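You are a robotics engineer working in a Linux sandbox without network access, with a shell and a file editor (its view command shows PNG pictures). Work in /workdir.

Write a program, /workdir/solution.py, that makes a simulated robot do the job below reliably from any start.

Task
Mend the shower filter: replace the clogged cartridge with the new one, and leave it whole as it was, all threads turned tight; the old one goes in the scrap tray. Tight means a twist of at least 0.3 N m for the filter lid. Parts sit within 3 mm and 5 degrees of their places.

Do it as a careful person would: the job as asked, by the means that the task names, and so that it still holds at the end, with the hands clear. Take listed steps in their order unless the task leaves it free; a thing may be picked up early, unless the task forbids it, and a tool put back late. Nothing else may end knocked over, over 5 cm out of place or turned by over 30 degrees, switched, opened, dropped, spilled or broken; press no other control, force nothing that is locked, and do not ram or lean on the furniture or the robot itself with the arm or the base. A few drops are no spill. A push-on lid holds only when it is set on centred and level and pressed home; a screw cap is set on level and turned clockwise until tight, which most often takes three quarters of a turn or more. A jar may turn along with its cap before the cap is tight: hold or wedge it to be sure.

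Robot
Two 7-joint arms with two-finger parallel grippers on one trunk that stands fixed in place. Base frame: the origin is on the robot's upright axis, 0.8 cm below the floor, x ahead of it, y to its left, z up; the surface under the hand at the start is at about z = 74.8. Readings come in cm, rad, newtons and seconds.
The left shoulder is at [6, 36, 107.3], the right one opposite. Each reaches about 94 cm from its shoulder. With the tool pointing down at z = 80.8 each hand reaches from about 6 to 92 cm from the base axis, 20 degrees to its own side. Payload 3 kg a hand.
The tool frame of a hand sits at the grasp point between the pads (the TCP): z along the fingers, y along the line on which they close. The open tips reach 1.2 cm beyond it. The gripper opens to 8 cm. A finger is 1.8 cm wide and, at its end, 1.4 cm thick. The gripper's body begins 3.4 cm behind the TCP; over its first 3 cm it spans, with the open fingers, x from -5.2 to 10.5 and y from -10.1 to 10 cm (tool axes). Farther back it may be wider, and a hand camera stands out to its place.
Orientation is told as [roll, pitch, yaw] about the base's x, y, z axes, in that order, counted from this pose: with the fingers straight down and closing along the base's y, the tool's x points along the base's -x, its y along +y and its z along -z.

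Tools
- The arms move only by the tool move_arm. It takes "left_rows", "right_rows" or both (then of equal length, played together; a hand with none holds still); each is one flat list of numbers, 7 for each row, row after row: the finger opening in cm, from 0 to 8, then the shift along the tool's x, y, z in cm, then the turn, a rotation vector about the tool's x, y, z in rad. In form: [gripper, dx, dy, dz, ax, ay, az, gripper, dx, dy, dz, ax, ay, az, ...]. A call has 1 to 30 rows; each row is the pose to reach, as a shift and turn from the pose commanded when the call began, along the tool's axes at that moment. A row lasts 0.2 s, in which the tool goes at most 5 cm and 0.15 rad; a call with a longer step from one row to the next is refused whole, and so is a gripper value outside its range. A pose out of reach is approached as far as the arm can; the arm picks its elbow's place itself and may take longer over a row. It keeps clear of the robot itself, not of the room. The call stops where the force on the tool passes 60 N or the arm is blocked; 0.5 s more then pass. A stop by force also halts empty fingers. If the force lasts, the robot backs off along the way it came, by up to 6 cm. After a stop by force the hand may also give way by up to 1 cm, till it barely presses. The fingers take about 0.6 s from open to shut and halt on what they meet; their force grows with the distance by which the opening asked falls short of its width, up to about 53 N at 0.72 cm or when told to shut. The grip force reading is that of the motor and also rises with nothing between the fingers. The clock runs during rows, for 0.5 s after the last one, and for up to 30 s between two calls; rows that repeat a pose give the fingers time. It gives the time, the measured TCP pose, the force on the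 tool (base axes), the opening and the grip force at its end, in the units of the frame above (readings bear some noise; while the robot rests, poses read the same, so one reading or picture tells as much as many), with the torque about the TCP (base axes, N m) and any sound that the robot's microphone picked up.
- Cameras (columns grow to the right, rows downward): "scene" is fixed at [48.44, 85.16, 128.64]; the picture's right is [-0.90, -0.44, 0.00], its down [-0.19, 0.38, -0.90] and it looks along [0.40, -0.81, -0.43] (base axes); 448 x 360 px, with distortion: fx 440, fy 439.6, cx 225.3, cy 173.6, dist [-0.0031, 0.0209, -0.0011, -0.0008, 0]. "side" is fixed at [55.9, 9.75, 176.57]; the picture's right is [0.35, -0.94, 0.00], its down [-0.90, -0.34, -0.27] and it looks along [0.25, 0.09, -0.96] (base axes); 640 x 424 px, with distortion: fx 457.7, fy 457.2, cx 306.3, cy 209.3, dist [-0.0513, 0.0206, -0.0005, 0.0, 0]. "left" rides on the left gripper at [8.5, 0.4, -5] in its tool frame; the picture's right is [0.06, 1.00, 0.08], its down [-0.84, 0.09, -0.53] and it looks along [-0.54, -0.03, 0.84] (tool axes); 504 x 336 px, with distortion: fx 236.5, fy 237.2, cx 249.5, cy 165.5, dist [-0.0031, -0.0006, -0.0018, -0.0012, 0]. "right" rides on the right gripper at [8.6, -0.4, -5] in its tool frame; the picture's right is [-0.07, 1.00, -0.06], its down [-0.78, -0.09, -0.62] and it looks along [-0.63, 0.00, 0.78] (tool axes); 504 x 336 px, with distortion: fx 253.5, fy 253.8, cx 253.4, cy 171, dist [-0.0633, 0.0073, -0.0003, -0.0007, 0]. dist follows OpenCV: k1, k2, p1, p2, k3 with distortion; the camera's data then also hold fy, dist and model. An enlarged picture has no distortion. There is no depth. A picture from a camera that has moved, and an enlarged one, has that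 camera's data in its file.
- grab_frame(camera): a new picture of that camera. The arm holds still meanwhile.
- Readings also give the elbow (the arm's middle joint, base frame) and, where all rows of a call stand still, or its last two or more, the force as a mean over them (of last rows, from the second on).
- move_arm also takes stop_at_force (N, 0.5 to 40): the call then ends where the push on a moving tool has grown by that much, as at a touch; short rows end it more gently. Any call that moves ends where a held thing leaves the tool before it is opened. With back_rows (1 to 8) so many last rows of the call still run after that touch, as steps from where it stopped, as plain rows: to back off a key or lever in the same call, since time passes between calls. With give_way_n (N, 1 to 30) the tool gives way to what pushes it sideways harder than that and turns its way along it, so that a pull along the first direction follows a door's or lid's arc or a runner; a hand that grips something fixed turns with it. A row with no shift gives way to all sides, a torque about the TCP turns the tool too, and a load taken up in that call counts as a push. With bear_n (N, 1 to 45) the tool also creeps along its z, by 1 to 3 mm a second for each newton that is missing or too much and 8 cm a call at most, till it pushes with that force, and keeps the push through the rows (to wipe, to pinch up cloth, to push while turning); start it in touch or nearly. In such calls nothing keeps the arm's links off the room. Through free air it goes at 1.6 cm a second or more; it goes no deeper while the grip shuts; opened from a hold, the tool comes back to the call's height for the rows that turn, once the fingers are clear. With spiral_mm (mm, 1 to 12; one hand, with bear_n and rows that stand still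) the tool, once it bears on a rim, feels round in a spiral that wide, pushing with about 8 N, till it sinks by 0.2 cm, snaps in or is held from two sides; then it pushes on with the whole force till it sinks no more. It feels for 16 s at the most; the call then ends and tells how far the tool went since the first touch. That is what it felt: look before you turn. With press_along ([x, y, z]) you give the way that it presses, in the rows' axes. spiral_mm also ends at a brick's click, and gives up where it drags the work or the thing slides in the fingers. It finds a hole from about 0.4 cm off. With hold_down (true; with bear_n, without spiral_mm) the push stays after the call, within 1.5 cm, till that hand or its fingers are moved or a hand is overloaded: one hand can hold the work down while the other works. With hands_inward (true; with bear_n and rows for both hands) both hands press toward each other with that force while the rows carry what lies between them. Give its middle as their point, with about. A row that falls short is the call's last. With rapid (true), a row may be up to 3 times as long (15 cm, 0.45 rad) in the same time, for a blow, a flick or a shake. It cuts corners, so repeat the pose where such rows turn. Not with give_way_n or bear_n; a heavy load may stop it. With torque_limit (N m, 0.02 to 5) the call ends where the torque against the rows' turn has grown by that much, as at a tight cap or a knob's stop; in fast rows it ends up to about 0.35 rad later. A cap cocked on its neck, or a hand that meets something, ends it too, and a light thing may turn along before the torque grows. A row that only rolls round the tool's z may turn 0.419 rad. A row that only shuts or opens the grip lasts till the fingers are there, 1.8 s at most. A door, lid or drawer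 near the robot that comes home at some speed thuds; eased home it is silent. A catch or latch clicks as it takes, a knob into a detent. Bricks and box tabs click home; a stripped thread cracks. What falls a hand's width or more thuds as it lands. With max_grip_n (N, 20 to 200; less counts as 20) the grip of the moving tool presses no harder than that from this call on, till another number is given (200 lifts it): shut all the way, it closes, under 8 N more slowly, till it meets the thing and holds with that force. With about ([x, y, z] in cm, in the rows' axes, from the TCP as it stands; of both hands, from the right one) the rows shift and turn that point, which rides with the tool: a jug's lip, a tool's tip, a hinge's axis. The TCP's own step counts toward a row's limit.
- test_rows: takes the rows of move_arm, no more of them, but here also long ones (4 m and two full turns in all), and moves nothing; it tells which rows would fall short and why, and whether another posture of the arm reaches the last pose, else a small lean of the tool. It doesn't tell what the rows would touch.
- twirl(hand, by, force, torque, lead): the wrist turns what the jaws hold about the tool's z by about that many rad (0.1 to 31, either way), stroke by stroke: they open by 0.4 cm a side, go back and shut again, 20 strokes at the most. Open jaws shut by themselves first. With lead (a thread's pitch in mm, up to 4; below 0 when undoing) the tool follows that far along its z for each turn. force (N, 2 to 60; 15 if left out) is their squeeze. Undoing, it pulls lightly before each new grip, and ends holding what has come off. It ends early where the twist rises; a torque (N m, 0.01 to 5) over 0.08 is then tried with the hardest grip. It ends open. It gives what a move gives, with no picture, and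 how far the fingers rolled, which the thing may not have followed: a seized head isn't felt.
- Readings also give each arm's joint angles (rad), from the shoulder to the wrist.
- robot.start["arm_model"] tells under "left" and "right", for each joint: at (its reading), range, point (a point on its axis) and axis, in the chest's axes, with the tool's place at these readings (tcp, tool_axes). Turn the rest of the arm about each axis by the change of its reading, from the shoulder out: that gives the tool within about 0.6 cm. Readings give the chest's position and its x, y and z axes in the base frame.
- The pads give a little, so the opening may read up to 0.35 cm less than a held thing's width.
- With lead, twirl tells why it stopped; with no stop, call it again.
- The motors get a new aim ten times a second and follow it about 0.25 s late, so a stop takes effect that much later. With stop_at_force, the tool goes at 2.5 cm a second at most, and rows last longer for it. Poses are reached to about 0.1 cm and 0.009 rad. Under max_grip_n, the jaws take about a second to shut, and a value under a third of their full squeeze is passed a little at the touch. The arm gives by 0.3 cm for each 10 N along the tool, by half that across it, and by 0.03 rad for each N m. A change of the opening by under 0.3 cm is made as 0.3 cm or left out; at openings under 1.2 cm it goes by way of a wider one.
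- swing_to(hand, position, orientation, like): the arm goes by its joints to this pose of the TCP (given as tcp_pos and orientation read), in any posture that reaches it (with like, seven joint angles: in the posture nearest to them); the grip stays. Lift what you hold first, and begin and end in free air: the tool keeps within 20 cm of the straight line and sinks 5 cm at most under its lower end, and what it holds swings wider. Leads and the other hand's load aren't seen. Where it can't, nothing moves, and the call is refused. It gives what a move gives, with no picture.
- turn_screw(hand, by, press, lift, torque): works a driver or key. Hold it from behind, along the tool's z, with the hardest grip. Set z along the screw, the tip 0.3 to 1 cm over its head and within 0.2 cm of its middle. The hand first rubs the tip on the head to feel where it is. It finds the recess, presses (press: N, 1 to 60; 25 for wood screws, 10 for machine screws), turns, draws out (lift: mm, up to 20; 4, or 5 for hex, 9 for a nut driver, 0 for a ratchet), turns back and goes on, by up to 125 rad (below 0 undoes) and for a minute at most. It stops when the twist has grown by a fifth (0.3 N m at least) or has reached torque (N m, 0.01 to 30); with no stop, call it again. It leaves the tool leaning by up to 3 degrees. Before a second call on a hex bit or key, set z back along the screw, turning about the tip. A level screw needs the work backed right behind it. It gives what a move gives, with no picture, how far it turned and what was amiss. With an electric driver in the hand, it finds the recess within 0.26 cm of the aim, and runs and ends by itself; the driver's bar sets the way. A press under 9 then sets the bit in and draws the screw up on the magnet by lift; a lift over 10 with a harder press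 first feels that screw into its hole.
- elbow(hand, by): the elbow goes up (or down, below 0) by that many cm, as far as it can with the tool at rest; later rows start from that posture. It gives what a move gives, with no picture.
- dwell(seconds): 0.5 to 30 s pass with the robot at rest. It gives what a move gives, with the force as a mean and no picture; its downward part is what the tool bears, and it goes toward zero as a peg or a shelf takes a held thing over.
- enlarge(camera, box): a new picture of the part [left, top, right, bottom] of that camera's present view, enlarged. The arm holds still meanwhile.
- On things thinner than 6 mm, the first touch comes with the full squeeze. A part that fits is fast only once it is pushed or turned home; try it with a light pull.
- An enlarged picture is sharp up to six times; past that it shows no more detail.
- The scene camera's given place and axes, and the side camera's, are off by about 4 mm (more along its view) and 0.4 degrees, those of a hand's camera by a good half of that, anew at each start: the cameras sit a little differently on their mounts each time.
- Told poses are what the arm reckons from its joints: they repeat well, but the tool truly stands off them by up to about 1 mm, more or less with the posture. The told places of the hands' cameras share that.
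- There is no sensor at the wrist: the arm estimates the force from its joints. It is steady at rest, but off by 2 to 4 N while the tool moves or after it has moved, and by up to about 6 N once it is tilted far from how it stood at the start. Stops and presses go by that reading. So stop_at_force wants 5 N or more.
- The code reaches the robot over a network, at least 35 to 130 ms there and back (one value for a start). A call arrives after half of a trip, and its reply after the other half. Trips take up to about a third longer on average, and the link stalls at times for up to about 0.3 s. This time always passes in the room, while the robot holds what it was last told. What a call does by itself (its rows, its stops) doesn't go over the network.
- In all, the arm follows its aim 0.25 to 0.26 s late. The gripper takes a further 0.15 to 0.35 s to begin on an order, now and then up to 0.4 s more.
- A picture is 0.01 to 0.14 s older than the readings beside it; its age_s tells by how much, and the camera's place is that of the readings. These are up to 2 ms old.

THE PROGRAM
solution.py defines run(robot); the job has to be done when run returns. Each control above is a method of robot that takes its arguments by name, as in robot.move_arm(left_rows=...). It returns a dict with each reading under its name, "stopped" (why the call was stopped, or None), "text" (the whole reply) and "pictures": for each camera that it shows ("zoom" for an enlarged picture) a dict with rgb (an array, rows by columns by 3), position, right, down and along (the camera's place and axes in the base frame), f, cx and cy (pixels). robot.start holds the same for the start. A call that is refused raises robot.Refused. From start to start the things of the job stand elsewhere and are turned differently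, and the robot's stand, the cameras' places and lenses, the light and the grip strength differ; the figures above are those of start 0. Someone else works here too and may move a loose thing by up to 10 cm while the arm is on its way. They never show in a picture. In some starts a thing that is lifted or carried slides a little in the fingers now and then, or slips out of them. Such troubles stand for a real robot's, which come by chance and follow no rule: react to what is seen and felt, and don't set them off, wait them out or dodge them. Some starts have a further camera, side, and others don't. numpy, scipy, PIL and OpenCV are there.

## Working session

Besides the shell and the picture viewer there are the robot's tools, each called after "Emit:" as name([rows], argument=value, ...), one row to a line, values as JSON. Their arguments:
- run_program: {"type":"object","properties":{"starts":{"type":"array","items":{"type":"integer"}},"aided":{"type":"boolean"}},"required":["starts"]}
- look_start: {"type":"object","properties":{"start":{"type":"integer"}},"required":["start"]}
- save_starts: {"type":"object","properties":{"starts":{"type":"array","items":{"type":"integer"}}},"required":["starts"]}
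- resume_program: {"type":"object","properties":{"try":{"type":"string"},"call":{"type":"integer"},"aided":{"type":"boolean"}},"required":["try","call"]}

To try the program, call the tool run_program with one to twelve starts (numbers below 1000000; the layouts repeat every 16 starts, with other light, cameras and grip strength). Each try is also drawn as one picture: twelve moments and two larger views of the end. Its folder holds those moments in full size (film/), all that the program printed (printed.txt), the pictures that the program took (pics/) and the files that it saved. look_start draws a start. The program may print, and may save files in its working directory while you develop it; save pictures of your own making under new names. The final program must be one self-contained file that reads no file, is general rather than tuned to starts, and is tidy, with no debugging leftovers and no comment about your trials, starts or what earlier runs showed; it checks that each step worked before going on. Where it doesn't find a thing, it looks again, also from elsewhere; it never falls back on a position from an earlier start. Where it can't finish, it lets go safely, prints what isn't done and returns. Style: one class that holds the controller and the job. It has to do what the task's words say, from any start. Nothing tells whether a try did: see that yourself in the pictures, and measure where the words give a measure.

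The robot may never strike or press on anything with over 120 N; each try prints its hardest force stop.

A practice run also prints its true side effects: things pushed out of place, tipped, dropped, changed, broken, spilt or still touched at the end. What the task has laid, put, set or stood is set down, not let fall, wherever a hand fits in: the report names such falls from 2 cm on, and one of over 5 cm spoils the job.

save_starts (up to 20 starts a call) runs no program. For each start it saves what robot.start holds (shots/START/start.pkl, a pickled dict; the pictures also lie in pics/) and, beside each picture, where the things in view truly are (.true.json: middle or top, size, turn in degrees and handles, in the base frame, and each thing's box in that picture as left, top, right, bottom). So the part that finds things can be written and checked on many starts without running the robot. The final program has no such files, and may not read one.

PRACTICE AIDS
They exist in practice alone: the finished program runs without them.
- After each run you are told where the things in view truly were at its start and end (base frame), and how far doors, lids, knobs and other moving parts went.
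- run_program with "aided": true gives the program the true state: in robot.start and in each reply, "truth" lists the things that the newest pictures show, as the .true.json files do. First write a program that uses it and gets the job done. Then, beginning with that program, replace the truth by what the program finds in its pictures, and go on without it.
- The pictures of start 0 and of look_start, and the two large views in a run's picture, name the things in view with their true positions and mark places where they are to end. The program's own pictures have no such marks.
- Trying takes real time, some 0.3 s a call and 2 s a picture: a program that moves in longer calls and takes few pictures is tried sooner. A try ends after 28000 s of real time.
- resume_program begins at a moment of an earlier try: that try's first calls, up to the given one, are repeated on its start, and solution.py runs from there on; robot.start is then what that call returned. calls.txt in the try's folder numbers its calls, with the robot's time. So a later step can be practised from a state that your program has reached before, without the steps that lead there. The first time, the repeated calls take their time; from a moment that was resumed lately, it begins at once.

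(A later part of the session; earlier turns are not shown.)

View /workdir/v/all_scene.png

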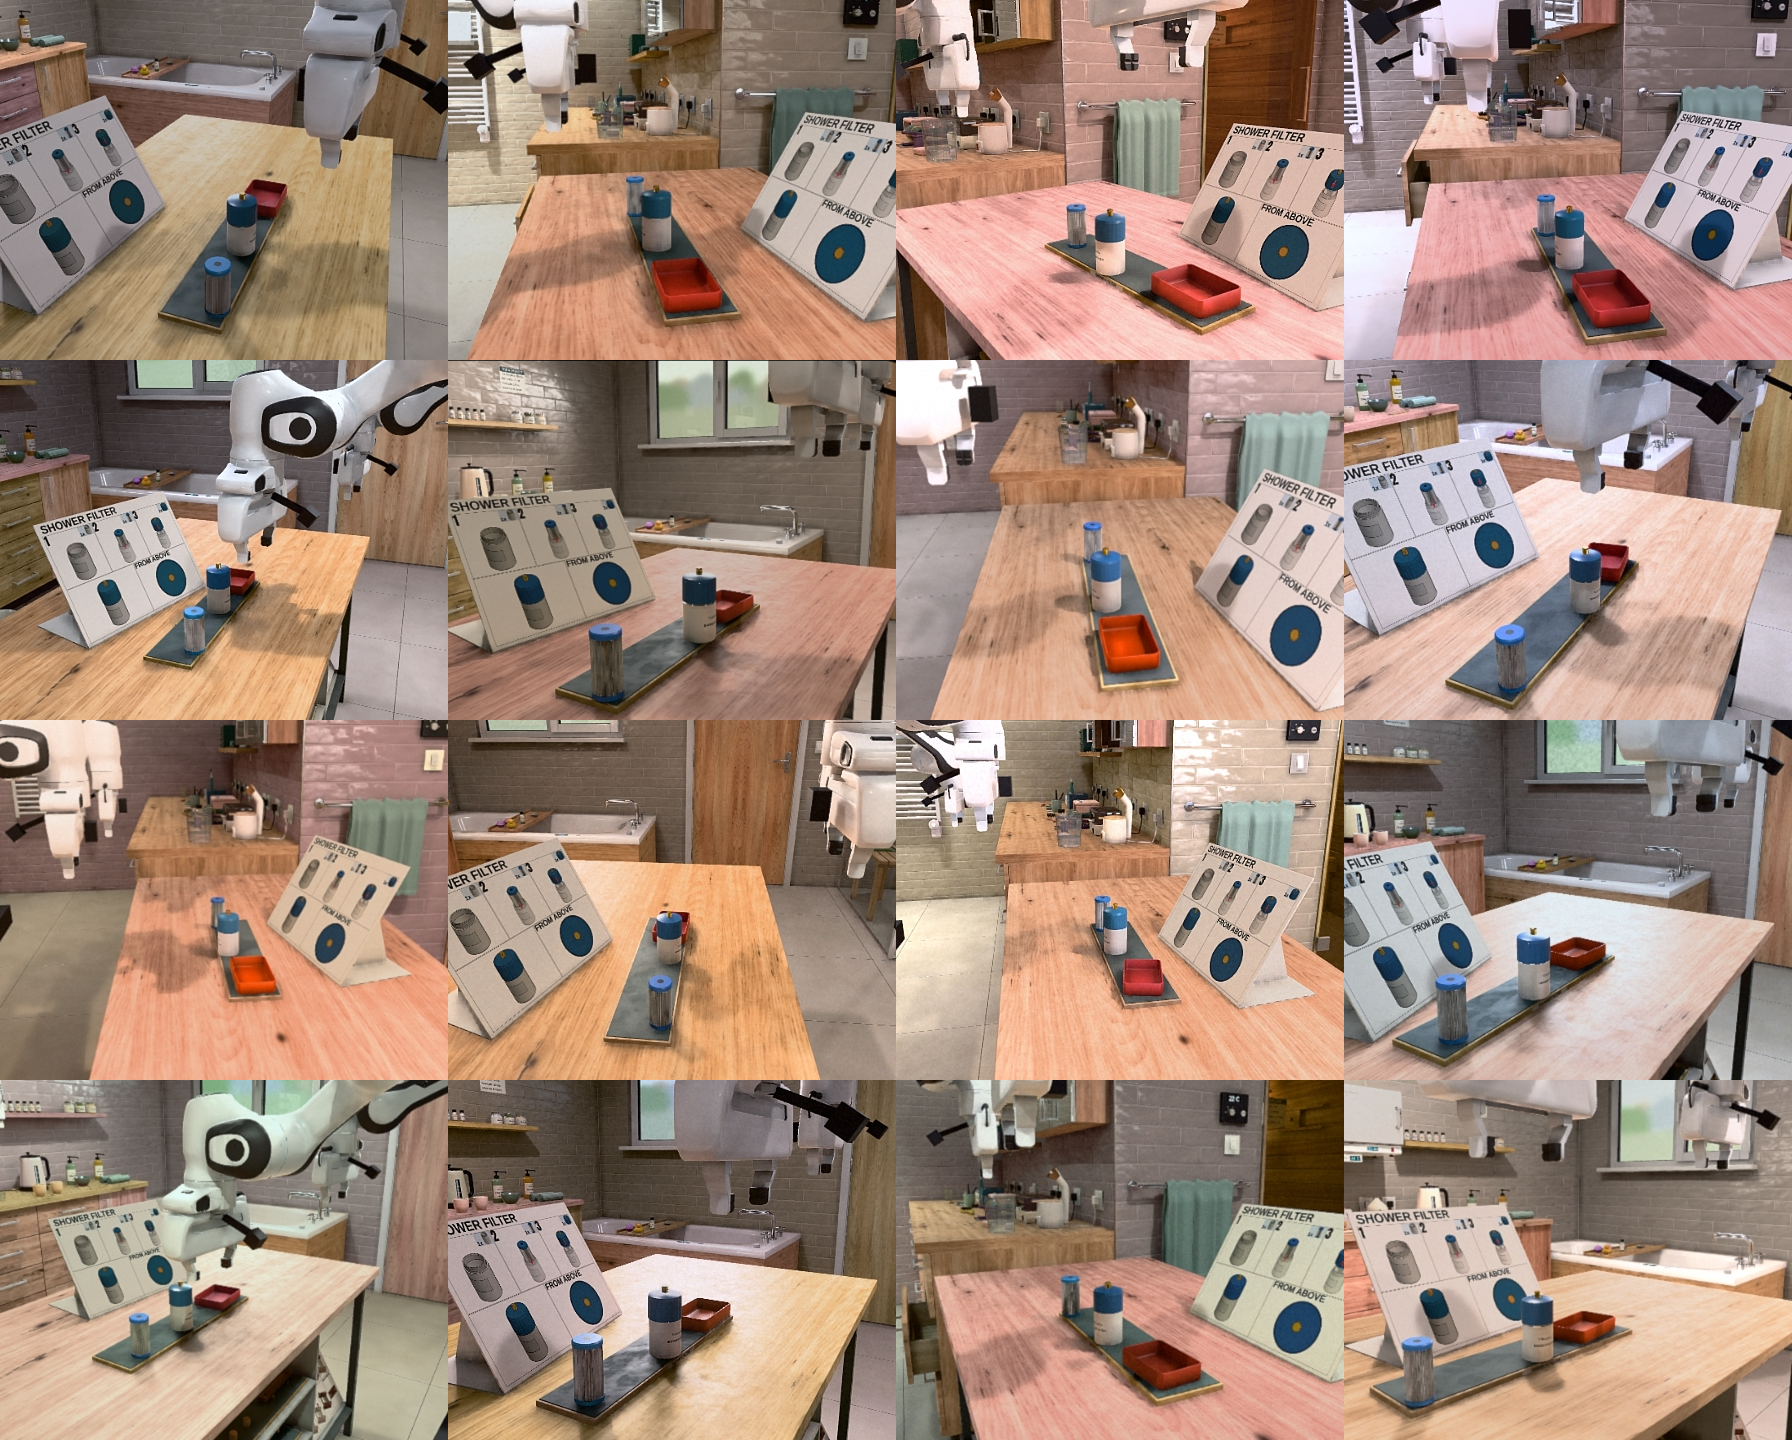

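View /workdir/v/all_side.png

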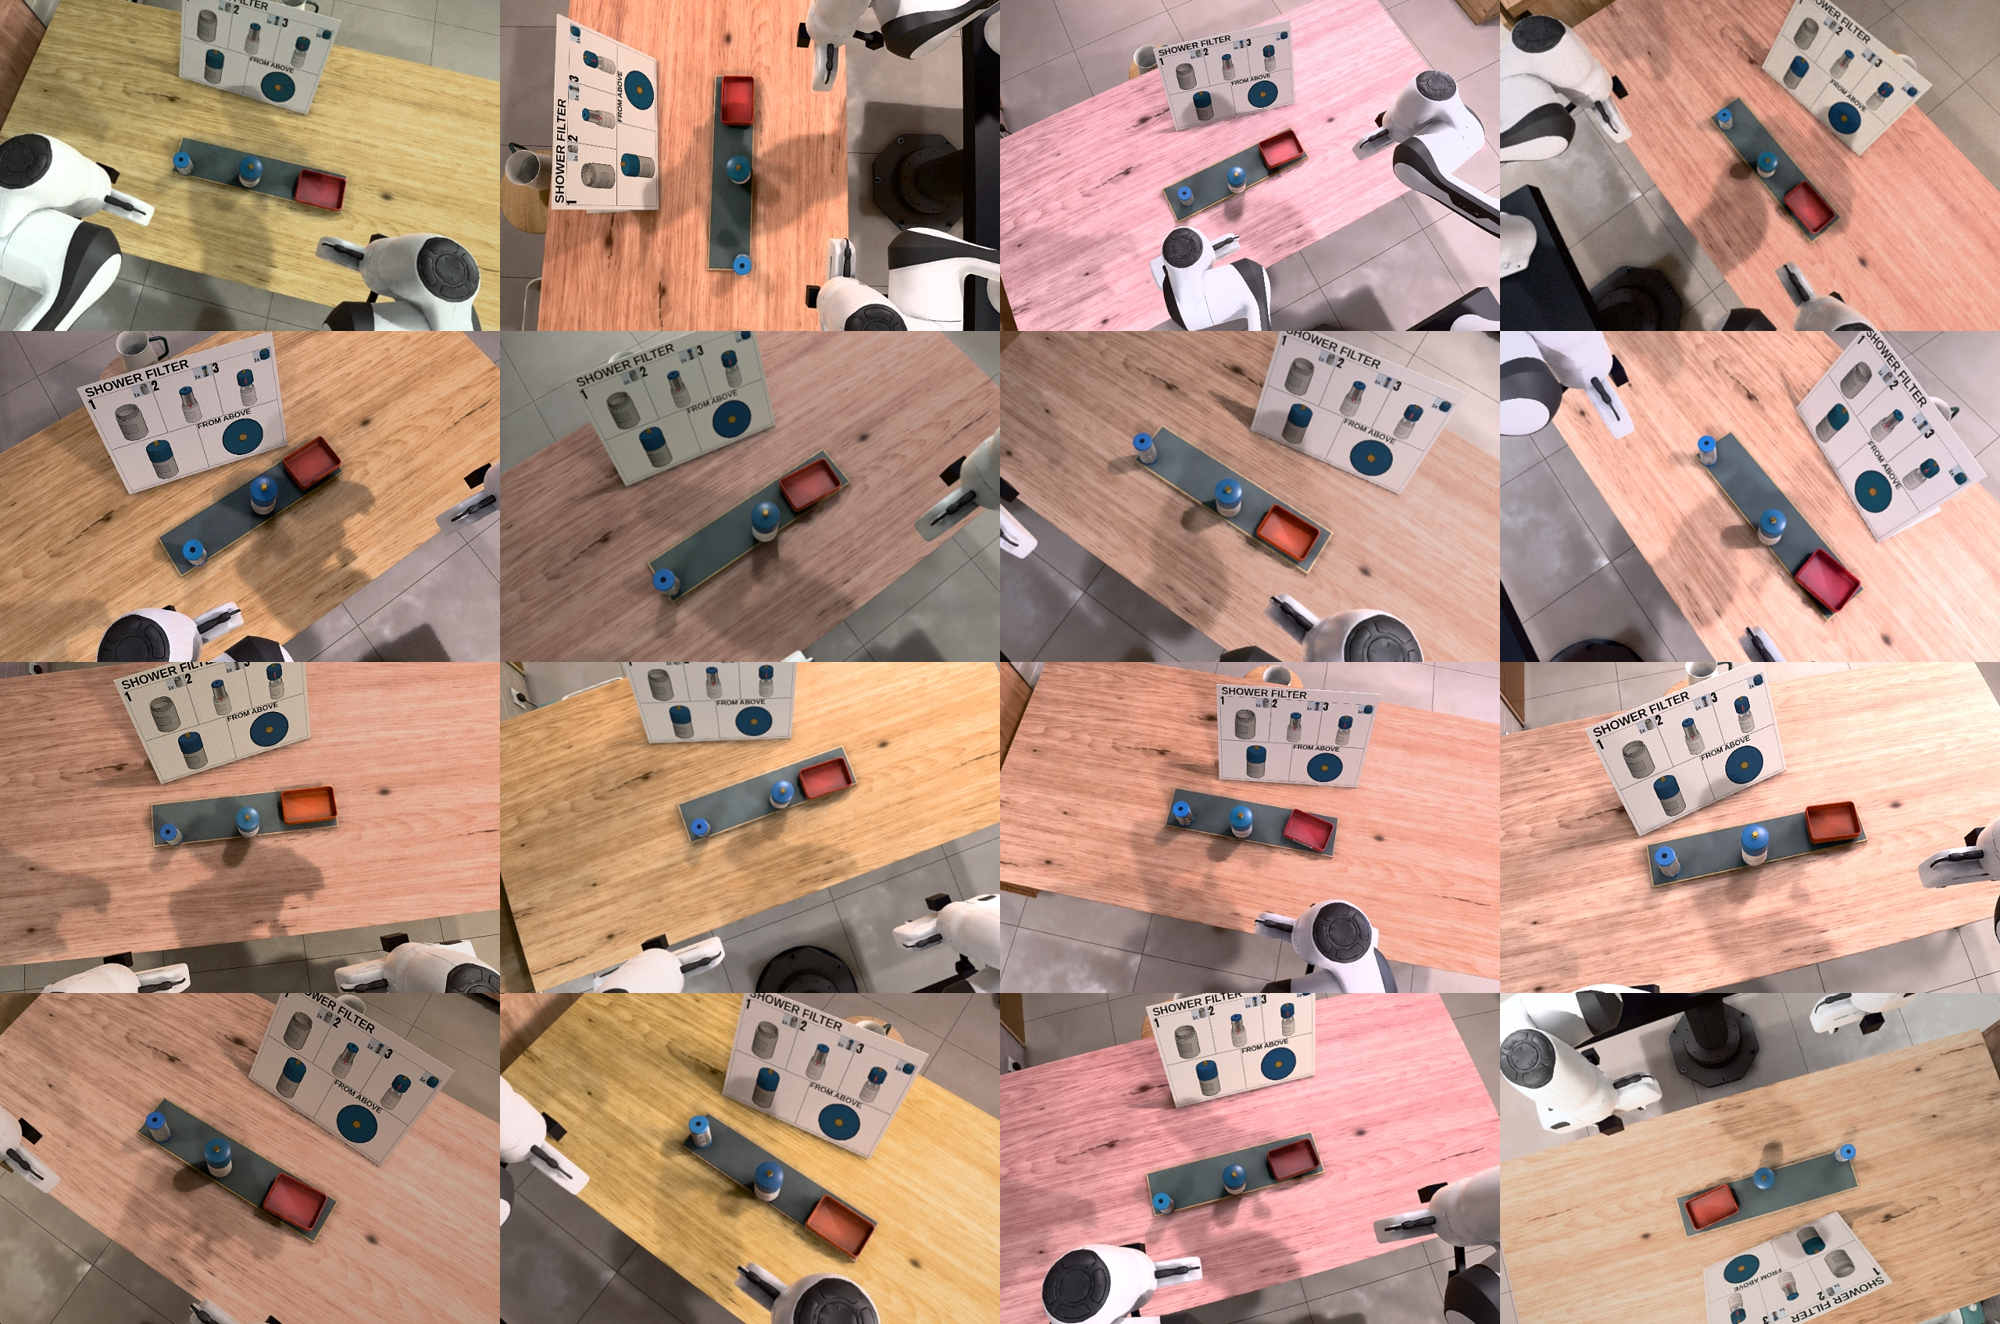

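View /workdir/v/all_left.png

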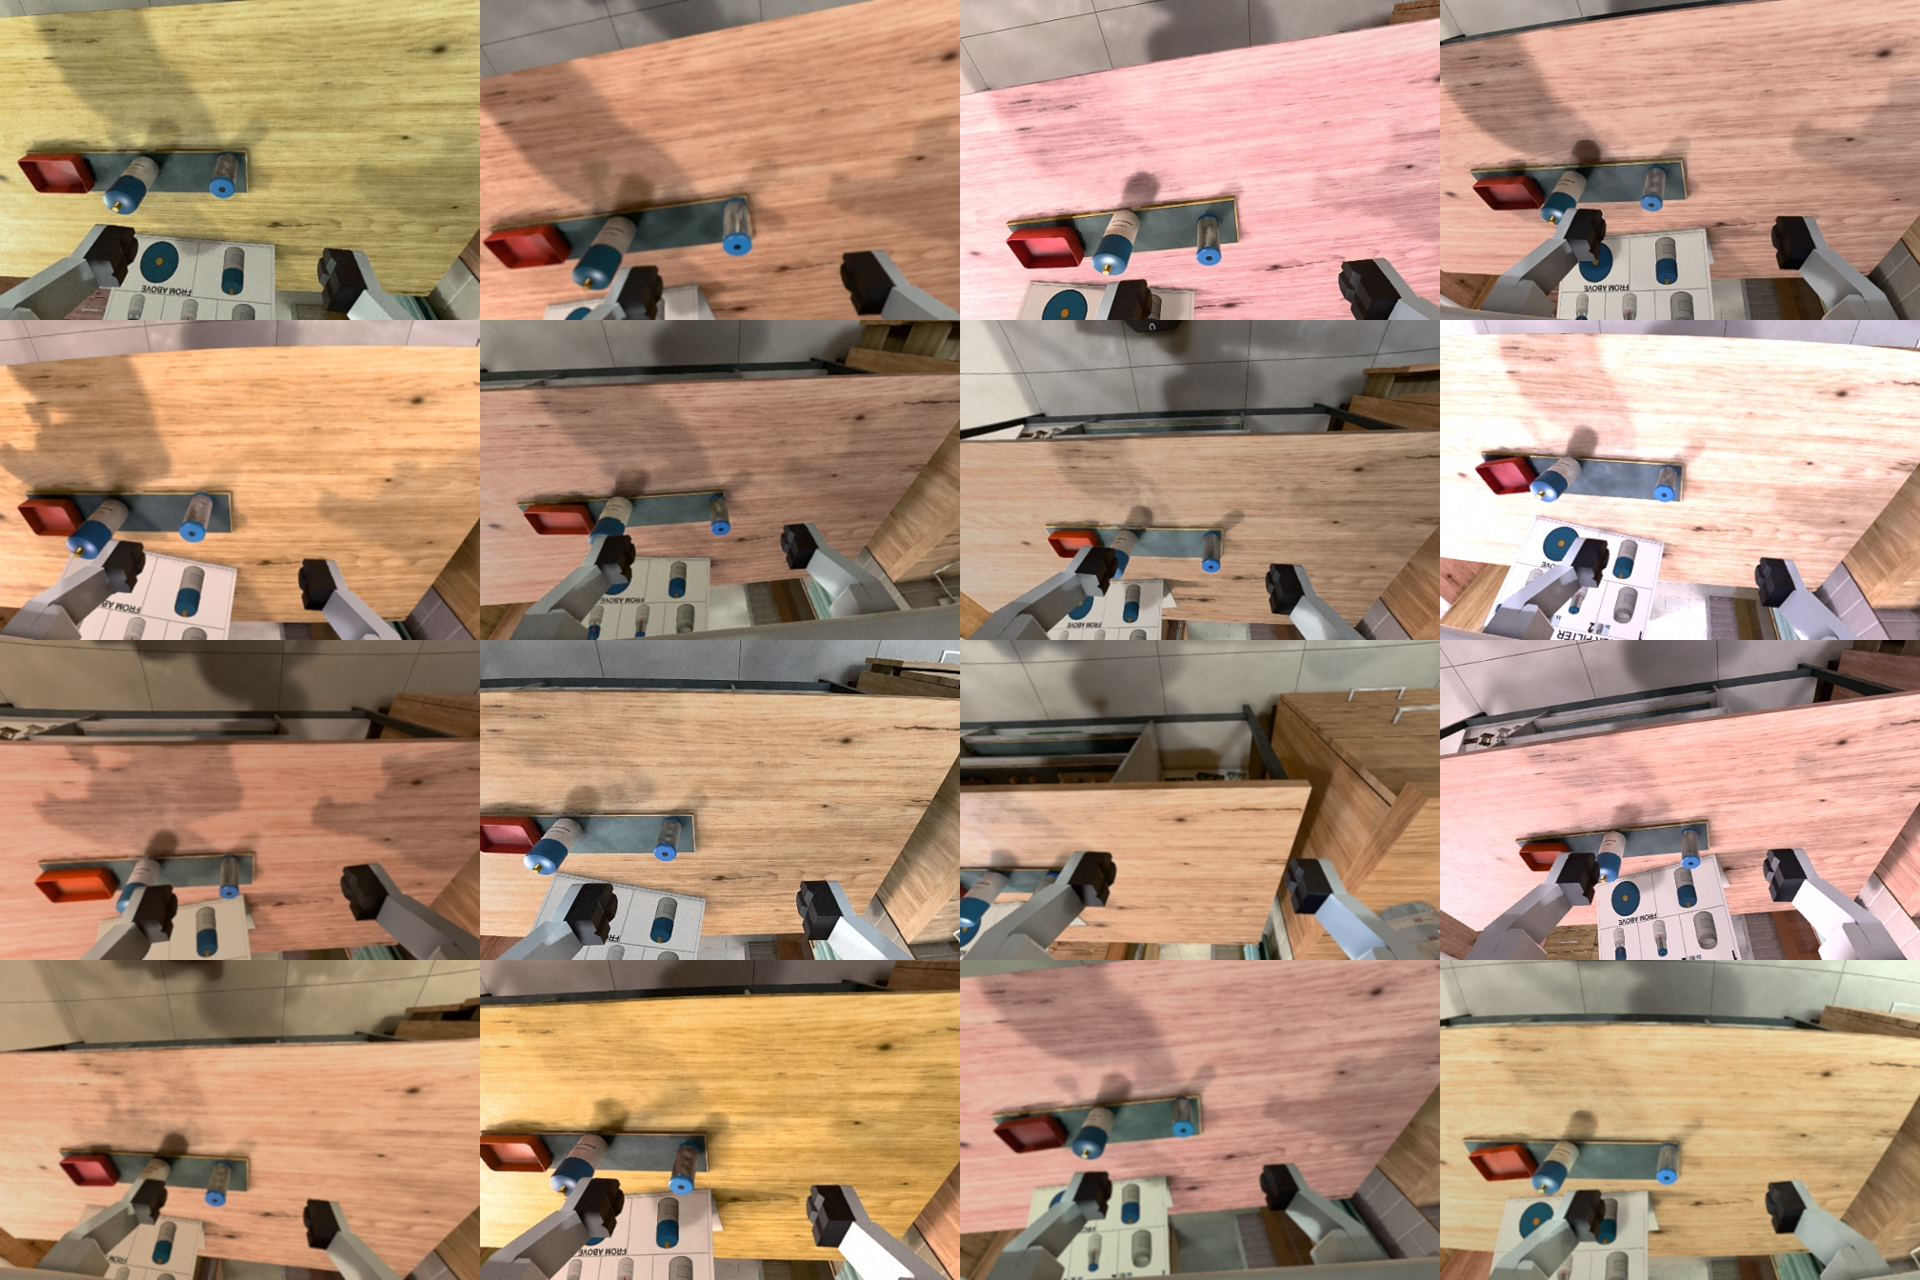

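```bash
cd /workdir && cat > solution.py <<'EOF'
import numpy as np, cv2, json
from PIL import Image
def run(robot):
    s=robot.start
    print(s.get('truth'))
    r=robot.enlarge(camera='scene', box=[0,80,180,320])
    print(r['text']); print({k:(v if k!='rgb' else v.shape) for k,v in r['pictures']['zoom'].items()})
    r=robot.enlarge(camera='scene', box=[190,170,300,330])
    r=robot.enlarge(camera='side', box=[220,0,450,150])
    r=robot.enlarge(camera='side', box=[280,180,360,260])
    r=robot.grab_frame(camera='left')
    print(r.keys()); print(r['text'])
    r=robot.move_arm(left_rows=[8,0,0,1,0,0,0])
    print(r.keys()); print(r['text']); print(r['pictures'].keys())
    r=robot.test_rows(left_rows=[8,-20,-20,20,0,0,0])
    print(r)
    r=robot.test_rows(left_rows=[8,-60,-20,20,0,0,0])
    print(r)
    print([m for m in dir(robot) if not m.startswith('_')])
EOF
```

```text
(no output)
```

Emit:
run_program(starts=[0], aided=true)

```text
start 0: the program ran to its end; ended at 2 s after 8 calls; force stops 0; side effects: none; picture: runs/002_start0/film.png
truly, at the start (base frame, cm): new cartridge middle [74.9, 33.3, 80.8], turned -83.0 degrees; filter lid middle [78.9, 15.1, 86.1], turned -121.0 degrees; scrap tray top [82.0, -5.0, 76.4], turned 97.0 degrees; scrap tray middle [82.0, -5.0, 77.6], turned 97.0 degrees; filter housing middle [78.9, 15.1, 80.1], turned -74.0 degrees
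truly, at the end (base frame, cm): new cartridge middle [74.9, 33.3, 80.8], turned -83.0 degrees; filter lid middle [78.9, 15.1, 86.1], turned -121.0 degrees; scrap tray top [82.0, -5.0, 76.4], turned 97.0 degrees; scrap tray middle [82.0, -5.0, 77.6], turned 97.0 degrees; filter housing middle [78.9, 15.1, 80.1], turned -74.0 degrees
es', 'truth', 'pictures'])
t: 1.4
left_tcp_pos: [57.31, 36.32, 109.9]
left_orientation: [0.001, 0.0, 0.002]
left_force: [1.5, -0.8, -0.4]
left_moment: [0.22, 0.04, 0.17]
left_opening: 8.0
left_finger_force: 0.0
left_joint angles: [-0.003, -0.124, -0.002, 2.14, -0.002, 1.124, -0.003]
left_elbow: [10.29, 36.0, 139.71]
right_tcp_pos: [63.0, -12.47, 108.33]
right_orientation: [0.0, 0.0, 0.0]
right_force: [0.1, 0.0, 0.1]
right_moment: [0.0, 0.01, 0.0]
right_opening: 8.0
right_finger_force: 0.1
right_joint angles: [0.321, 0.201, 0.075, 1.778, -0.016, 1.164, 0.403]
right_elbow: [19.4, -30.89, 136.59]
left joints allow a turn about the tool's z of: [3.665, -2.094]
chest position: [-0.01, -0.0, 107.29]
chest axes: [[1.0, 0.0, 0.0], [0.0, 1.0, 0.0], [0.0, 0.0, 1.0]]
dict_keys([])
{'stopped': None, 'text': 'every row is in reach', 'every row is in reach': '', 'truth': [{'name': 'new cartridge', 'centre': [74.9, 33.3, 80.8], 'size': [4.5, 4.5, 9.6], 'yaw': -83.0, 'tilt': 0, 'foot_top_z': [76.0, 85.6]}, {'name': 'filter lid', 'centre': [78.9, 15.1, 86.1], 'size': [6.1, 6.1, 5.8], 'yaw': -121.0, 'tilt': 0, 'foot_top_z': [83.2, 89.0]}, {'name': 'scrap tray', 'top': [82.0, -5.0, 76.4], 'size': [12.1, 8.2], 'yaw': 97.0}, {'name': 'scrap tray', 'centre': [82.0, -5.0, 77.6], 'size': [13.1, 9.3, 3.1], 'yaw': 97.0, 'tilt': 0, 'foot_top_z': [76.0, 79.1]}, {'name': 'filter housing', 'centre': [78.9, 15.1, 80.1], 'size': [5.8, 5.8, 8.1], 'yaw': -74.0, 'tilt': 0,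 'foot_top_z': [76.0, 84.1]}], 'pictures': {}}
{'stopped': None, 'text': 'left hand would fall short: row 1 (row 1: the arm is stretched; short by 35.9 cm and 0.0 rad; no clear posture reaches the last pose from here)', 'left hand would fall short': 'row 1 (row 1: the arm is stretched; short by 35.9 cm and 0.0 rad; no clear posture reaches the last pose from here)', 'truth': [{'name': 'new cartridge', 'centre': [74.9, 33.3, 80.8], 'size': [4.5, 4.5, 9.6], 'yaw': -83.0, 'tilt': 0, 'foot_top_z': [76.0, 85.6]}, {'name': 'filter lid', 'centre': [78.9, 15.1, 86.1], 'size': [6.1, 6.1, 5.8], 'yaw': -121.0, 'tilt': 0, 'foot_top_z': [83.2, 89.0]}, {'name': 'scrap tray', 'top': [82.0, -5.0, 76.4], 'size': [12.1, 8.2], 'yaw': 97.0}, {'name': 'scrap tray', 'centre': [82.0, -5.0, 77.6], 'size': [13.1, 9.3, 3.1], 'yaw': 97.0, 'tilt': 0, 'foot_top_z': [76.0, 79.1]}, {'name': 'filter housing', 'centre': [78.9, 15.1, 80.1], 'size': [5.8, 5.8, 8.1], 'yaw': -74.0, 'tilt': 0, 'foot_top_z': [76.0, 84.1]}], 'pictures': {}}
['Refused', 'start']
```

```bash
cd /workdir && ls -R runs/002_start0 && cat runs/002_start0/printed.txt | cut -c1-600 | head -80; cat runs/002_start0/calls.txt
```

```text
runs/002_start0:
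calls.txt
film
film.png
pics
printed.txt
solution.py

runs/002_start0/film:
00_0s.png
01_0s.png
02_0s.png
03_0s.png
04_0s.png
05_0s.png
06_2s.png
07_2s.png
08_2s.png
09_2s.png
10_2s.png
11_2s.png

runs/002_start0/pics:
000_left.json
000_left.png
000_right.json
000_right.png
000_scene.json
000_scene.png
000_side.json
000_side.png
001_zoom.json
001_zoom.png
002_zoom.json
002_zoom.png
003_zoom.json
003_zoom.png
004_zoom.json
004_zoom.png
005_left.json
005_left.png
[{'name': 'new cartridge', 'centre': [74.9, 33.3, 80.8], 'size': [4.5, 4.5, 9.6], 'yaw': -83.0, 'tilt': 0, 'foot_top_z': [76.0, 85.6]}, {'name': 'filter lid', 'centre': [78.9, 15.1, 86.1], 'size': [6.1, 6.1, 5.8], 'yaw': -121.0, 'tilt': 0, 'foot_top_z': [83.2, 89.0]}, {'name': 'scrap tray', 'top': [82.0, -5.0, 76.4], 'size': [12.1, 8.2], 'yaw': 97.0}, {'name': 'scrap tray', 'centre': [82.0, -5.0, 77.6], 'size': [13.1, 9.3, 3.1], 'yaw': 97.0, 'tilt': 0, 'foot_top_z': [76.0, 79.1]}, {'name': 'filter housing', 'centre': [78.9, 15.1, 80.1], 'size': [5.8, 5.8, 8.1], 'yaw': -74.0, 'tilt': 0, 'foot_t
1.49 times; it has an f, cx and cy of its own
{'position': array([ 48.44,  85.16, 128.64]), 'right': array([-0.898 , -0.4401,  0.    ]), 'down': array([-0.1882,  0.3841, -0.9039]), 'along': array([ 0.3978, -0.8117, -0.4277]), 'f': 656.1, 'cx': 351.5, 'cy': 139.6, 'age_s': 0.072, 'rgb': (358, 448, 3)}
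dict_keys(['stopped', 'text', 'taken', 'truth', 'pictures'])
taken
dict_keys(['stopped', 'text', 't', 'left_tcp_pos', 'left_orientation', 'left_force', 'left_moment', 'left_opening', 'left_finger_force', 'left_joint angles', 'left_elbow', 'right_tcp_pos', 'right_orientation', 'right_force', 'right_moment', 'right_opening', 'right_finger_force', 'right_joint angles', 'right_elbow', "left joints allow a turn about the tool's z of", 'chest position', 'chest axes', 'truth', 'pictures'])
t: 1.4
left_tcp_pos: [57.31, 36.32, 109.9]
left_orientation: [0.001, 0.0, 0.002]
left_force: [1.5, -0.8, -0.4]
left_moment: [0.22, 0.04, 0.17]
left_opening: 8.0
left_finger_force: 0.0
left_joint angles: [-0.003, -0.124, -0.002, 2.14, -0.002, 1.124, -0.003]
left_elbow: [10.29, 36.0, 139.71]
right_tcp_pos: [63.0, -12.47, 108.33]
right_orientation: [0.0, 0.0, 0.0]
right_force: [0.1, 0.0, 0.1]
right_moment: [0.0, 0.01, 0.0]
right_opening: 8.0
right_finger_force: 0.1
right_joint angles: [0.321, 0.201, 0.075, 1.778, -0.016, 1.164, 0.403]
right_elbow: [19.4, -30.89, 136.59]
left joints allow a turn about the tool's z of: [3.665, -2.094]
chest position: [-0.01, -0.0, 107.29]
chest axes: [[1.0, 0.0, 0.0], [0.0, 1.0, 0.0], [0.0, 0.0, 1.0]]
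dict_keys([])
{'stopped': None, 'text': 'every row is in reach', 'every row is in reach': '', 'truth': [{'name': 'new cartridge', 'centre': [74.9, 33.3, 80.8], 'size': [4.5, 4.5, 9.6], 'yaw': -83.0, 'tilt': 0, 'foot_top_z': [76.0, 85.6]}, {'name': 'filter lid', 'centre': [78.9, 15.1, 86.1], 'size': [6.1, 6.1, 5.8], 'yaw': -121.0, 'tilt': 0, 'foot_top_z': [83.2, 89.0]}, {'name': 'scrap tray', 'top': [82.0, -5.0, 76.4], 'size': [12.1, 8.2], 'yaw': 97.0}, {'name': 'scrap tray', 'centre': [82.0, -5.0, 77.6], 'size': [13.1, 9.3, 3.1], 'yaw': 97.0, 'tilt': 0, 'foot_top_z': [76.0, 79.1]}, {'name': 'filter housing'
{'stopped': None, 'text': 'left hand would fall short: row 1 (row 1: the arm is stretched; short by 35.9 cm and 0.0 rad; no clear posture reaches the last pose from here)', 'left hand would fall short': 'row 1 (row 1: the arm is stretched; short by 35.9 cm and 0.0 rad; no clear posture reaches the last pose from here)', 'truth': [{'name': 'new cartridge', 'centre': [74.9, 33.3, 80.8], 'size': [4.5, 4.5, 9.6], 'yaw': -83.0, 'tilt': 0, 'foot_top_z': [76.0, 85.6]}, {'name': 'filter lid', 'centre': [78.9, 15.1, 86.1], 'size': [6.1, 6.1, 5.8], 'yaw': -121.0, 'tilt': 0, 'foot_top_z': [83.2, 89.0]}, 
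['Refused', 'start']
1 0.1 s enlarge
2 0.1 s enlarge
3 0.4 s enlarge
4 0.5 s enlarge
5 0.6 s grab_frame
6 1.4 s move_arm
7 1.4 s test_rows
8 1.5 s test_rows
```

```bash
cd /workdir && cat > mont.py <<'EOF'
import sys
from PIL import Image, ImageDraw
def mont(files,out,cols=3,scale=1.0):
    ims=[Image.open(f).convert('RGB') for f in files]
    w=int(max(i.size[0] for i in ims)*scale); h=int(max(i.size[1] for i in ims)*scale)
    rows=(len(ims)+cols-1)//cols
    M=Image.new('RGB',(w*cols,h*rows))
    d=ImageDraw.Draw(M)
    for i,(im,f) in enumerate(zip(ims,files)):
        im=im.resize((int(im.size[0]*scale),int(im.size[1]*scale)),Image.LANCZOS)
        M.paste(im,((i%cols)*w,(i//cols)*h))
        d.text(((i%cols)*w+3,(i//cols)*h+3),'/'.join(f.split('/')[-3:]),fill=(0,255,0))
    M.save(out)
if __name__=='__main__':
    mont(sys.argv[4:],sys.argv[1],int(sys.argv[2]),float(sys.argv[3]))
EOF
python3 mont.py v/a.png 2 1.4 runs/002_start0/pics/*zoom.png
```

```text
(no output)
```

View /workdir/v/a.png

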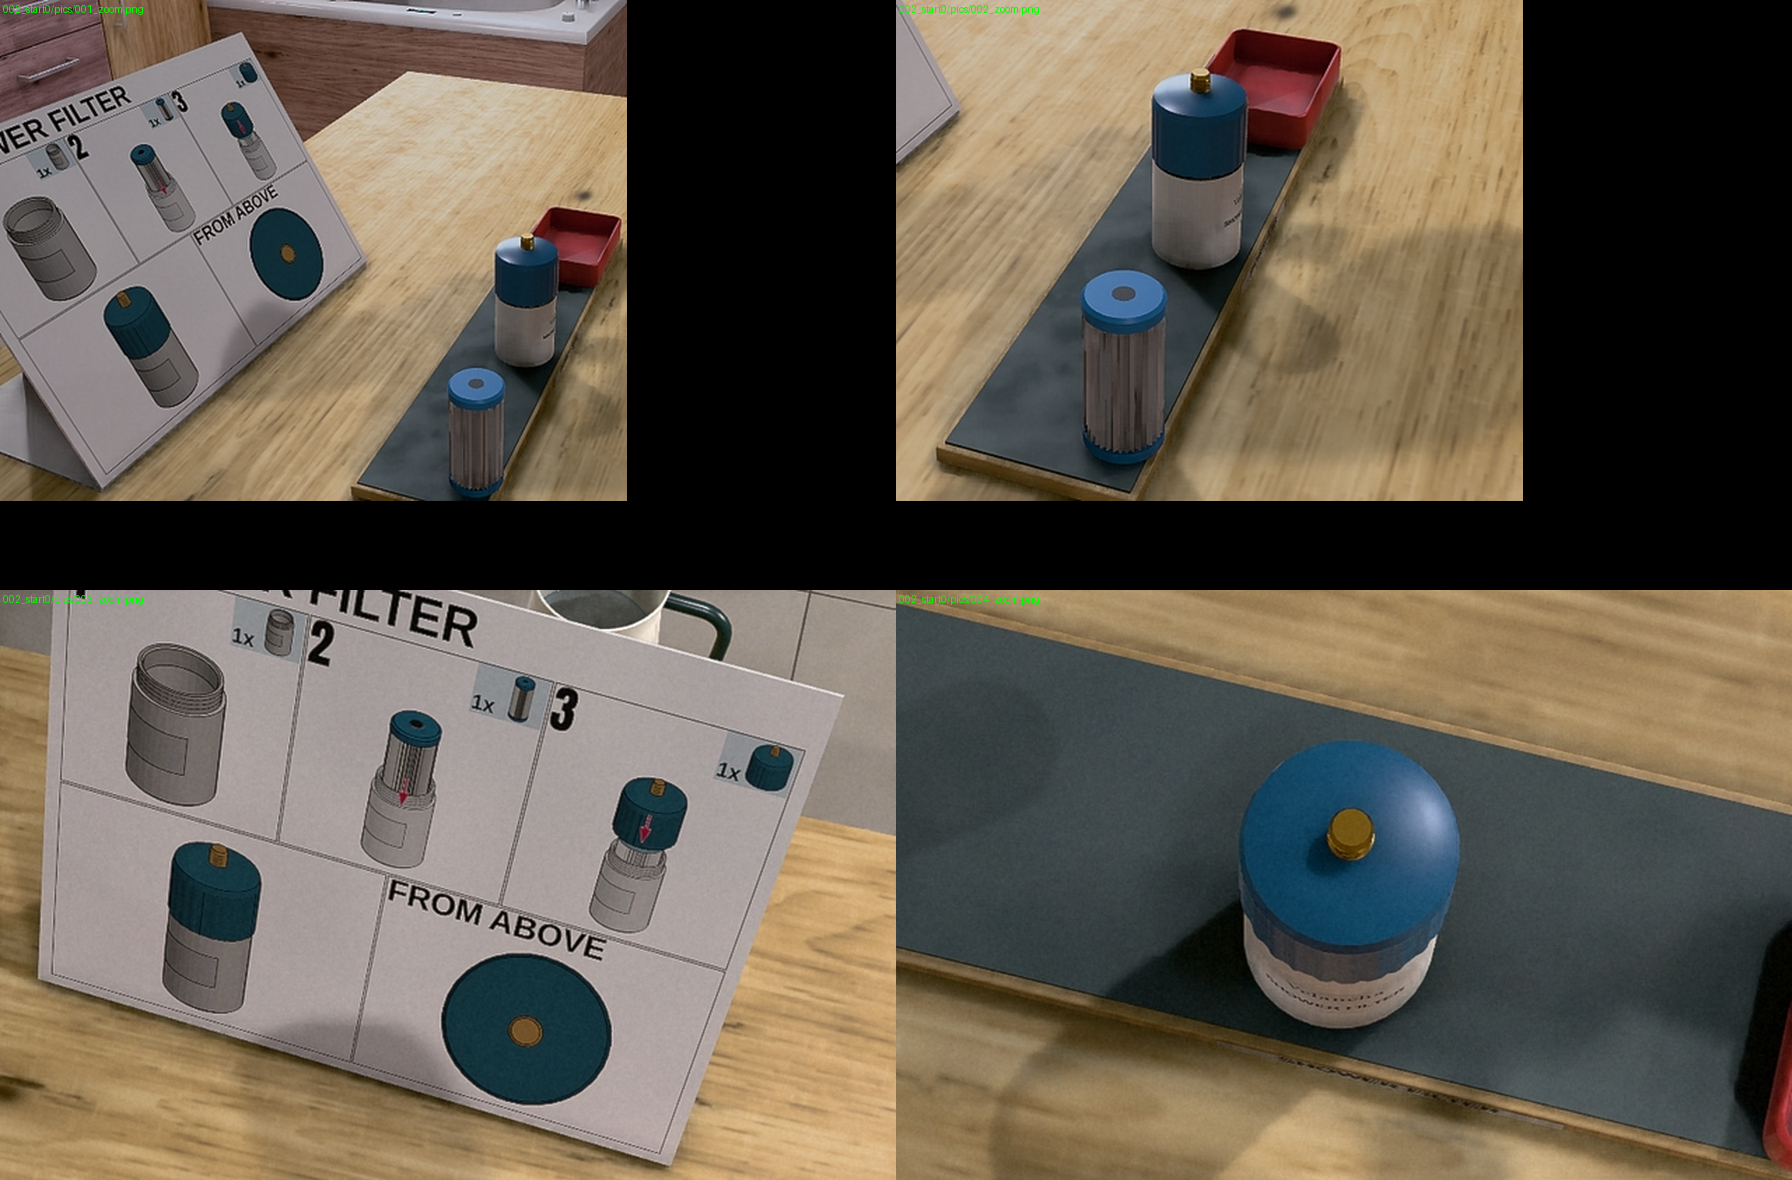

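```bash
cd /workdir && cat > lib.py <<'EOF'
import numpy as np, cv2, json
from scipy.spatial.transform import Rotation as Rot
R0=np.diag([-1.,1.,-1.])
def rpy(o): return Rot.from_euler('xyz',o).as_matrix()@R0
def to_rpy(R): return Rot.from_matrix(R@R0).as_euler('xyz')
def down(yaw): return rpy([0,0,yaw])
class Dev:
    def __init__(s,robot):
        s.r=robot; s.last=robot.start; s.truth={}
        s.cmd={}; s.grip={}
        s.note(robot.start)
        for h in('left','right'):
            s.sync(h); s.grip[h]=8.0 if robot.start[h+'_finger_force']<3 else 0.0
    def note(s,r):
        if 'left_tcp_pos' in r: s.last=r
        for t in r.get('truth',[]) or []:
            s.truth[t['name']+('_top' if 'top' in t else '')]=t
        return r
    def pose(s,h): return np.array(s.last[h+'_tcp_pos'],float),rpy(s.last[h+'_orientation'])
    def sync(s,h): s.cmd[h]=s.pose(h)
    def show(s,h,tag=''):
        r=s.last
        extra=[l for l in r['text'].split('\n') if not l.startswith(('left_','right_','chest','t:'))]
        print(tag,'t',r['t'],h,r[h+'_tcp_pos'],r[h+'_orientation'],'F',r[h+'_force'],'M',r[h+'_moment'],'open',r[h+'_opening'],r[h+'_finger_force'],'q',r[h+'_joint angles'],'stop',r['stopped'],extra)
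    def go(s,h,p=None,R=None,g=None,step=3.0,turn=0.12,hold=0,tag='go',**kw):
        p0,Ra=s.cmd[h]
        p=p0 if p is None else np.array(p,float); R=Ra if R is None else R
        if g is not None: s.grip[h]=g
        d=Ra.T@(p-p0); w=Rot.from_matrix(Ra.T@R).as_rotvec()
        n=int(max(1,np.ceil(np.linalg.norm(d)/step),np.ceil(np.linalg.norm(w)/turn)))
        if n+hold>30:
            s.go(h,(p0+p)/2,Ra@Rot.from_rotvec(w/2).as_matrix(),None,step,turn,0,tag,**kw)
            if s.last['stopped']: return s.last
            return s.go(h,p,R,None,step,turn,hold,tag,**kw)
        rows=[]
        for i in range(1,n+1+hold):
            k=min(i,n)/n
            rows+=[float(s.grip[h]),*map(float,d*k),*map(float,w*k)]
        r=s.note(s.r.move_arm(**{h+'_rows':rows},**kw))
        s.cmd[h]=(p,R)
        if r['stopped'] or 'short' in r['text'] or 'bear_n' in kw or 'give_way_n' in kw: s.sync(h)
        s.show(h,tag)
        return r
    def call(s,name,h,**kw):
        r=s.note(getattr(s.r,name)(hand=h,**kw)); s.sync(h); s.show(h,name); return r
    def look(s,cam):
        r=s.note(s.r.grab_frame(camera=cam)); return r['pictures'][cam]
    def zoom(s,cam,pic,P,half):
        d=np.array(P)-pic['position']; z=d@pic['along']
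        u=pic['cx']+pic['f']*(d@pic['right'])/z; v=pic['cy']+pic['f']*(d@pic['down'])/z
        H,W=pic['rgb'].shape[:2]; a=half*pic['f']/z; b=a*H/W
        box=[max(0,u-a),max(0,v-b),min(W,u+a),min(H,v+b)]
        return s.note(s.r.enlarge(camera=cam,box=[int(x) for x in box]))['pictures']['zoom']
    def tell(s):
        for k,t in s.truth.items(): print('   ',k,t.get('centre',t.get('top')),t['yaw'],t.get('tilt'),t.get('foot_top_z'),t['size'])
EOF
cat > mk.sh <<'EOF'
#!/bin/bash
cat lib.py $1 > solution.py
EOF
chmod +x mk.sh
cat > e1.py <<'EOF'
def run(robot):
    d=Dev(robot); P=robot.start['pictures']
    lid=d.truth['filter lid']; c=np.array(lid['centre']); top=lid['foot_top_z'][1]
    h='left'
    d.go(h,[c[0],c[1],top+8],down(0))
    d.look('left')
    d.zoom('scene',P['scene'],[c[0],c[1],top+10],25)
    d.go(h,[c[0],c[1],top-3.0],step=1.5,stop_at_force=10)
    d.look('left')
    d.zoom('scene',P['scene'],[c[0],c[1],top+2],16)
    d.go(h,g=0,hold=4,max_grip_n=40)
    d.go(h,[c[0],c[1],top-1.0],step=0.5,hold=3,stop_at_force=15)
    d.look('scene'); d.tell()
    d.go(h,[c[0],c[1],top-3.0],step=0.5,hold=3,stop_at_force=15)
    d.go(h,R=down(0.4),turn=0.05,torque_limit=1.0)
    d.look('scene'); d.tell()
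    d.go(h,R=down(0.0),turn=0.05,torque_limit=1.0)
    d.look('scene'); d.tell()
    d.call('twirl',h,by=-10,force=30,lead=-3)
    d.look('scene'); d.tell()
    d.zoom('scene',P['scene'],[c[0],c[1],top-2],12)
EOF
./mk.sh e1.py
```

```text
(no output)
```

Emit:
run_program(starts=[0], aided=true)

```text
start 0: the program ran to its end; ended at 54 s after 17 calls; force stops 0; side effects: filter lid is still touched; picture: runs/003_start0/film.png
truly, at the start (base frame, cm): new cartridge middle [74.9, 33.3, 80.8], turned -83.0 degrees; filter lid middle [78.9, 15.1, 86.1], turned -121.0 degrees; scrap tray top [82.0, -5.0, 76.4], turned 97.0 degrees; scrap tray middle [82.0, -5.0, 77.6], turned 97.0 degrees; filter housing middle [78.9, 15.1, 80.1], turned -74.0 degrees
truly, at the end (base frame, cm): new cartridge middle [74.9, 33.3, 80.8], turned -83.0 degrees; filter lid middle [78.8, 15.1, 86.7], turned -31.0 degrees; scrap tray top [82.0, -5.0, 76.4], turned 97.0 degrees; filter housing middle [78.7, 15.1, 80.5], turned -166.0 degrees; shower filter kit board middle [81.0, 12.8, 75.4], turned -83.0 degrees; scrap tray middle [82.0, -5.0, 77.6], turned 97.0 degrees; filter leaflet middle [112.5, 26.8, 88.1], turned -87.0 degrees
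0.918, 0.084, 1.211, -0.079, 1.016, 0.316] stop None ["left joints allow a turn about the tool's z of: [4.189, -1.92]"]
go t 16.8 left [78.9, 15.09, 85.99] [0.0, 0.002, 0.399] F [1.5, 1.2, -2.5] M [-0.12, 0.11, -0.02] open 6.08 37.3 q [0.269, 0.916, 0.014, 1.211, -0.014, 1.016, 0.684] stop None ["left joints allow a turn about the tool's z of: [4.712, -1.571]"]
    new cartridge [74.9, 33.3, 80.8] -83.0 0 [76.0, 85.6] [4.5, 4.5, 9.6]
    filter lid [78.9, 15.2, 86.1] -99.0 0 [83.2, 89.1] [6.1, 6.1, 5.8]
    scrap tray_top [82.0, -5.0, 76.4] 97.0 None None [12.1, 8.2]
    scrap tray [82.0, -5.0, 77.6] 97.0 0 [76.0, 79.1] [13.1, 9.3, 3.1]
    filter housing [78.9, 15.1, 80.1] -52.0 0 [76.0, 84.2] [5.8, 5.8, 8.1]
    shower filter kit board [81.0, 12.8, 75.4] -83.0 0 [74.8, 76.0] [50.3, 11.5, 1.2]
    filter leaflet [112.5, 26.8, 88.1] -87.0 0 [74.8, 101.3] [42.0, 19.3, 26.5]
go t 19.1 left [78.83, 15.08, 85.96] [0.002, 0.002, -0.002] F [-0.2, -0.6, -0.9] M [0.16, 0.02, 0.0] open 6.08 37.0 q [0.225, 0.918, 0.082, 1.211, -0.079, 1.019, 0.314] stop None ["left joints allow a turn about the tool's z of: [4.189, -1.92]"]
    new cartridge [74.9, 33.3, 80.8] -83.0 0 [76.0, 85.6] [4.5, 4.5, 9.6]
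    filter lid [78.9, 15.1, 86.1] -121.0 0 [83.2, 89.1] [6.1, 6.1, 5.8]
    scrap tray_top [82.0, -5.0, 76.4] 97.0 None None [12.1, 8.2]
    scrap tray [82.0, -5.0, 77.6] 97.0 0 [76.0, 79.1] [13.1, 9.3, 3.1]
    filter housing [78.9, 15.1, 80.1] -75.0 0 [76.0, 84.2] [5.8, 5.8, 8.1]
    shower filter kit board [81.0, 12.8, 75.4] -83.0 0 [74.8, 76.0] [50.3, 11.5, 1.2]
    filter leaflet [112.5, 26.8, 88.1] -87.0 0 [74.8, 101.3] [42.0, 19.3, 26.5]
twirl t 53.6 left [78.78, 15.02, 86.6] [-0.002, 0.002, 1.572] F [-1.5, -0.4, -1.7] M [0.27, -0.34, -0.05] open 6.08 27.0 q [0.426, 0.915, -0.216, 1.218, 0.201, 1.026, 1.759] stop it has come off its thread and is still held ['fingers rolled: -7.854', 'strokes: 4', 'stopped: it has come off its thread and is still held']
    new cartridge [74.9, 33.3, 80.8] -83.0 0 [76.0, 85.6] [4.5, 4.5, 9.6]
    filter lid [78.8, 15.1, 86.7] -31.0 1 [83.7, 89.6] [6.1, 6.1, 5.8]
    scrap tray_top [82.0, -5.0, 76.4] 97.0 None None [12.1, 8.2]
    scrap tray [82.0, -5.0, 77.6] 97.0 0 [76.0, 79.1] [13.1, 9.3, 3.1]
    filter housing [78.7, 15.1, 80.5] -166.0 1 [76.4, 84.6] [5.8, 5.8, 8.1]
    shower filter kit board [81.0, 12.8, 75.4] -83.0 0 [74.8, 76.0] [50.3, 11.5, 1.2]
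    filter leaflet [112.5, 26.8, 88.1] -87.0 0 [74.8, 101.3] [42.0, 19.3, 26.5]
```

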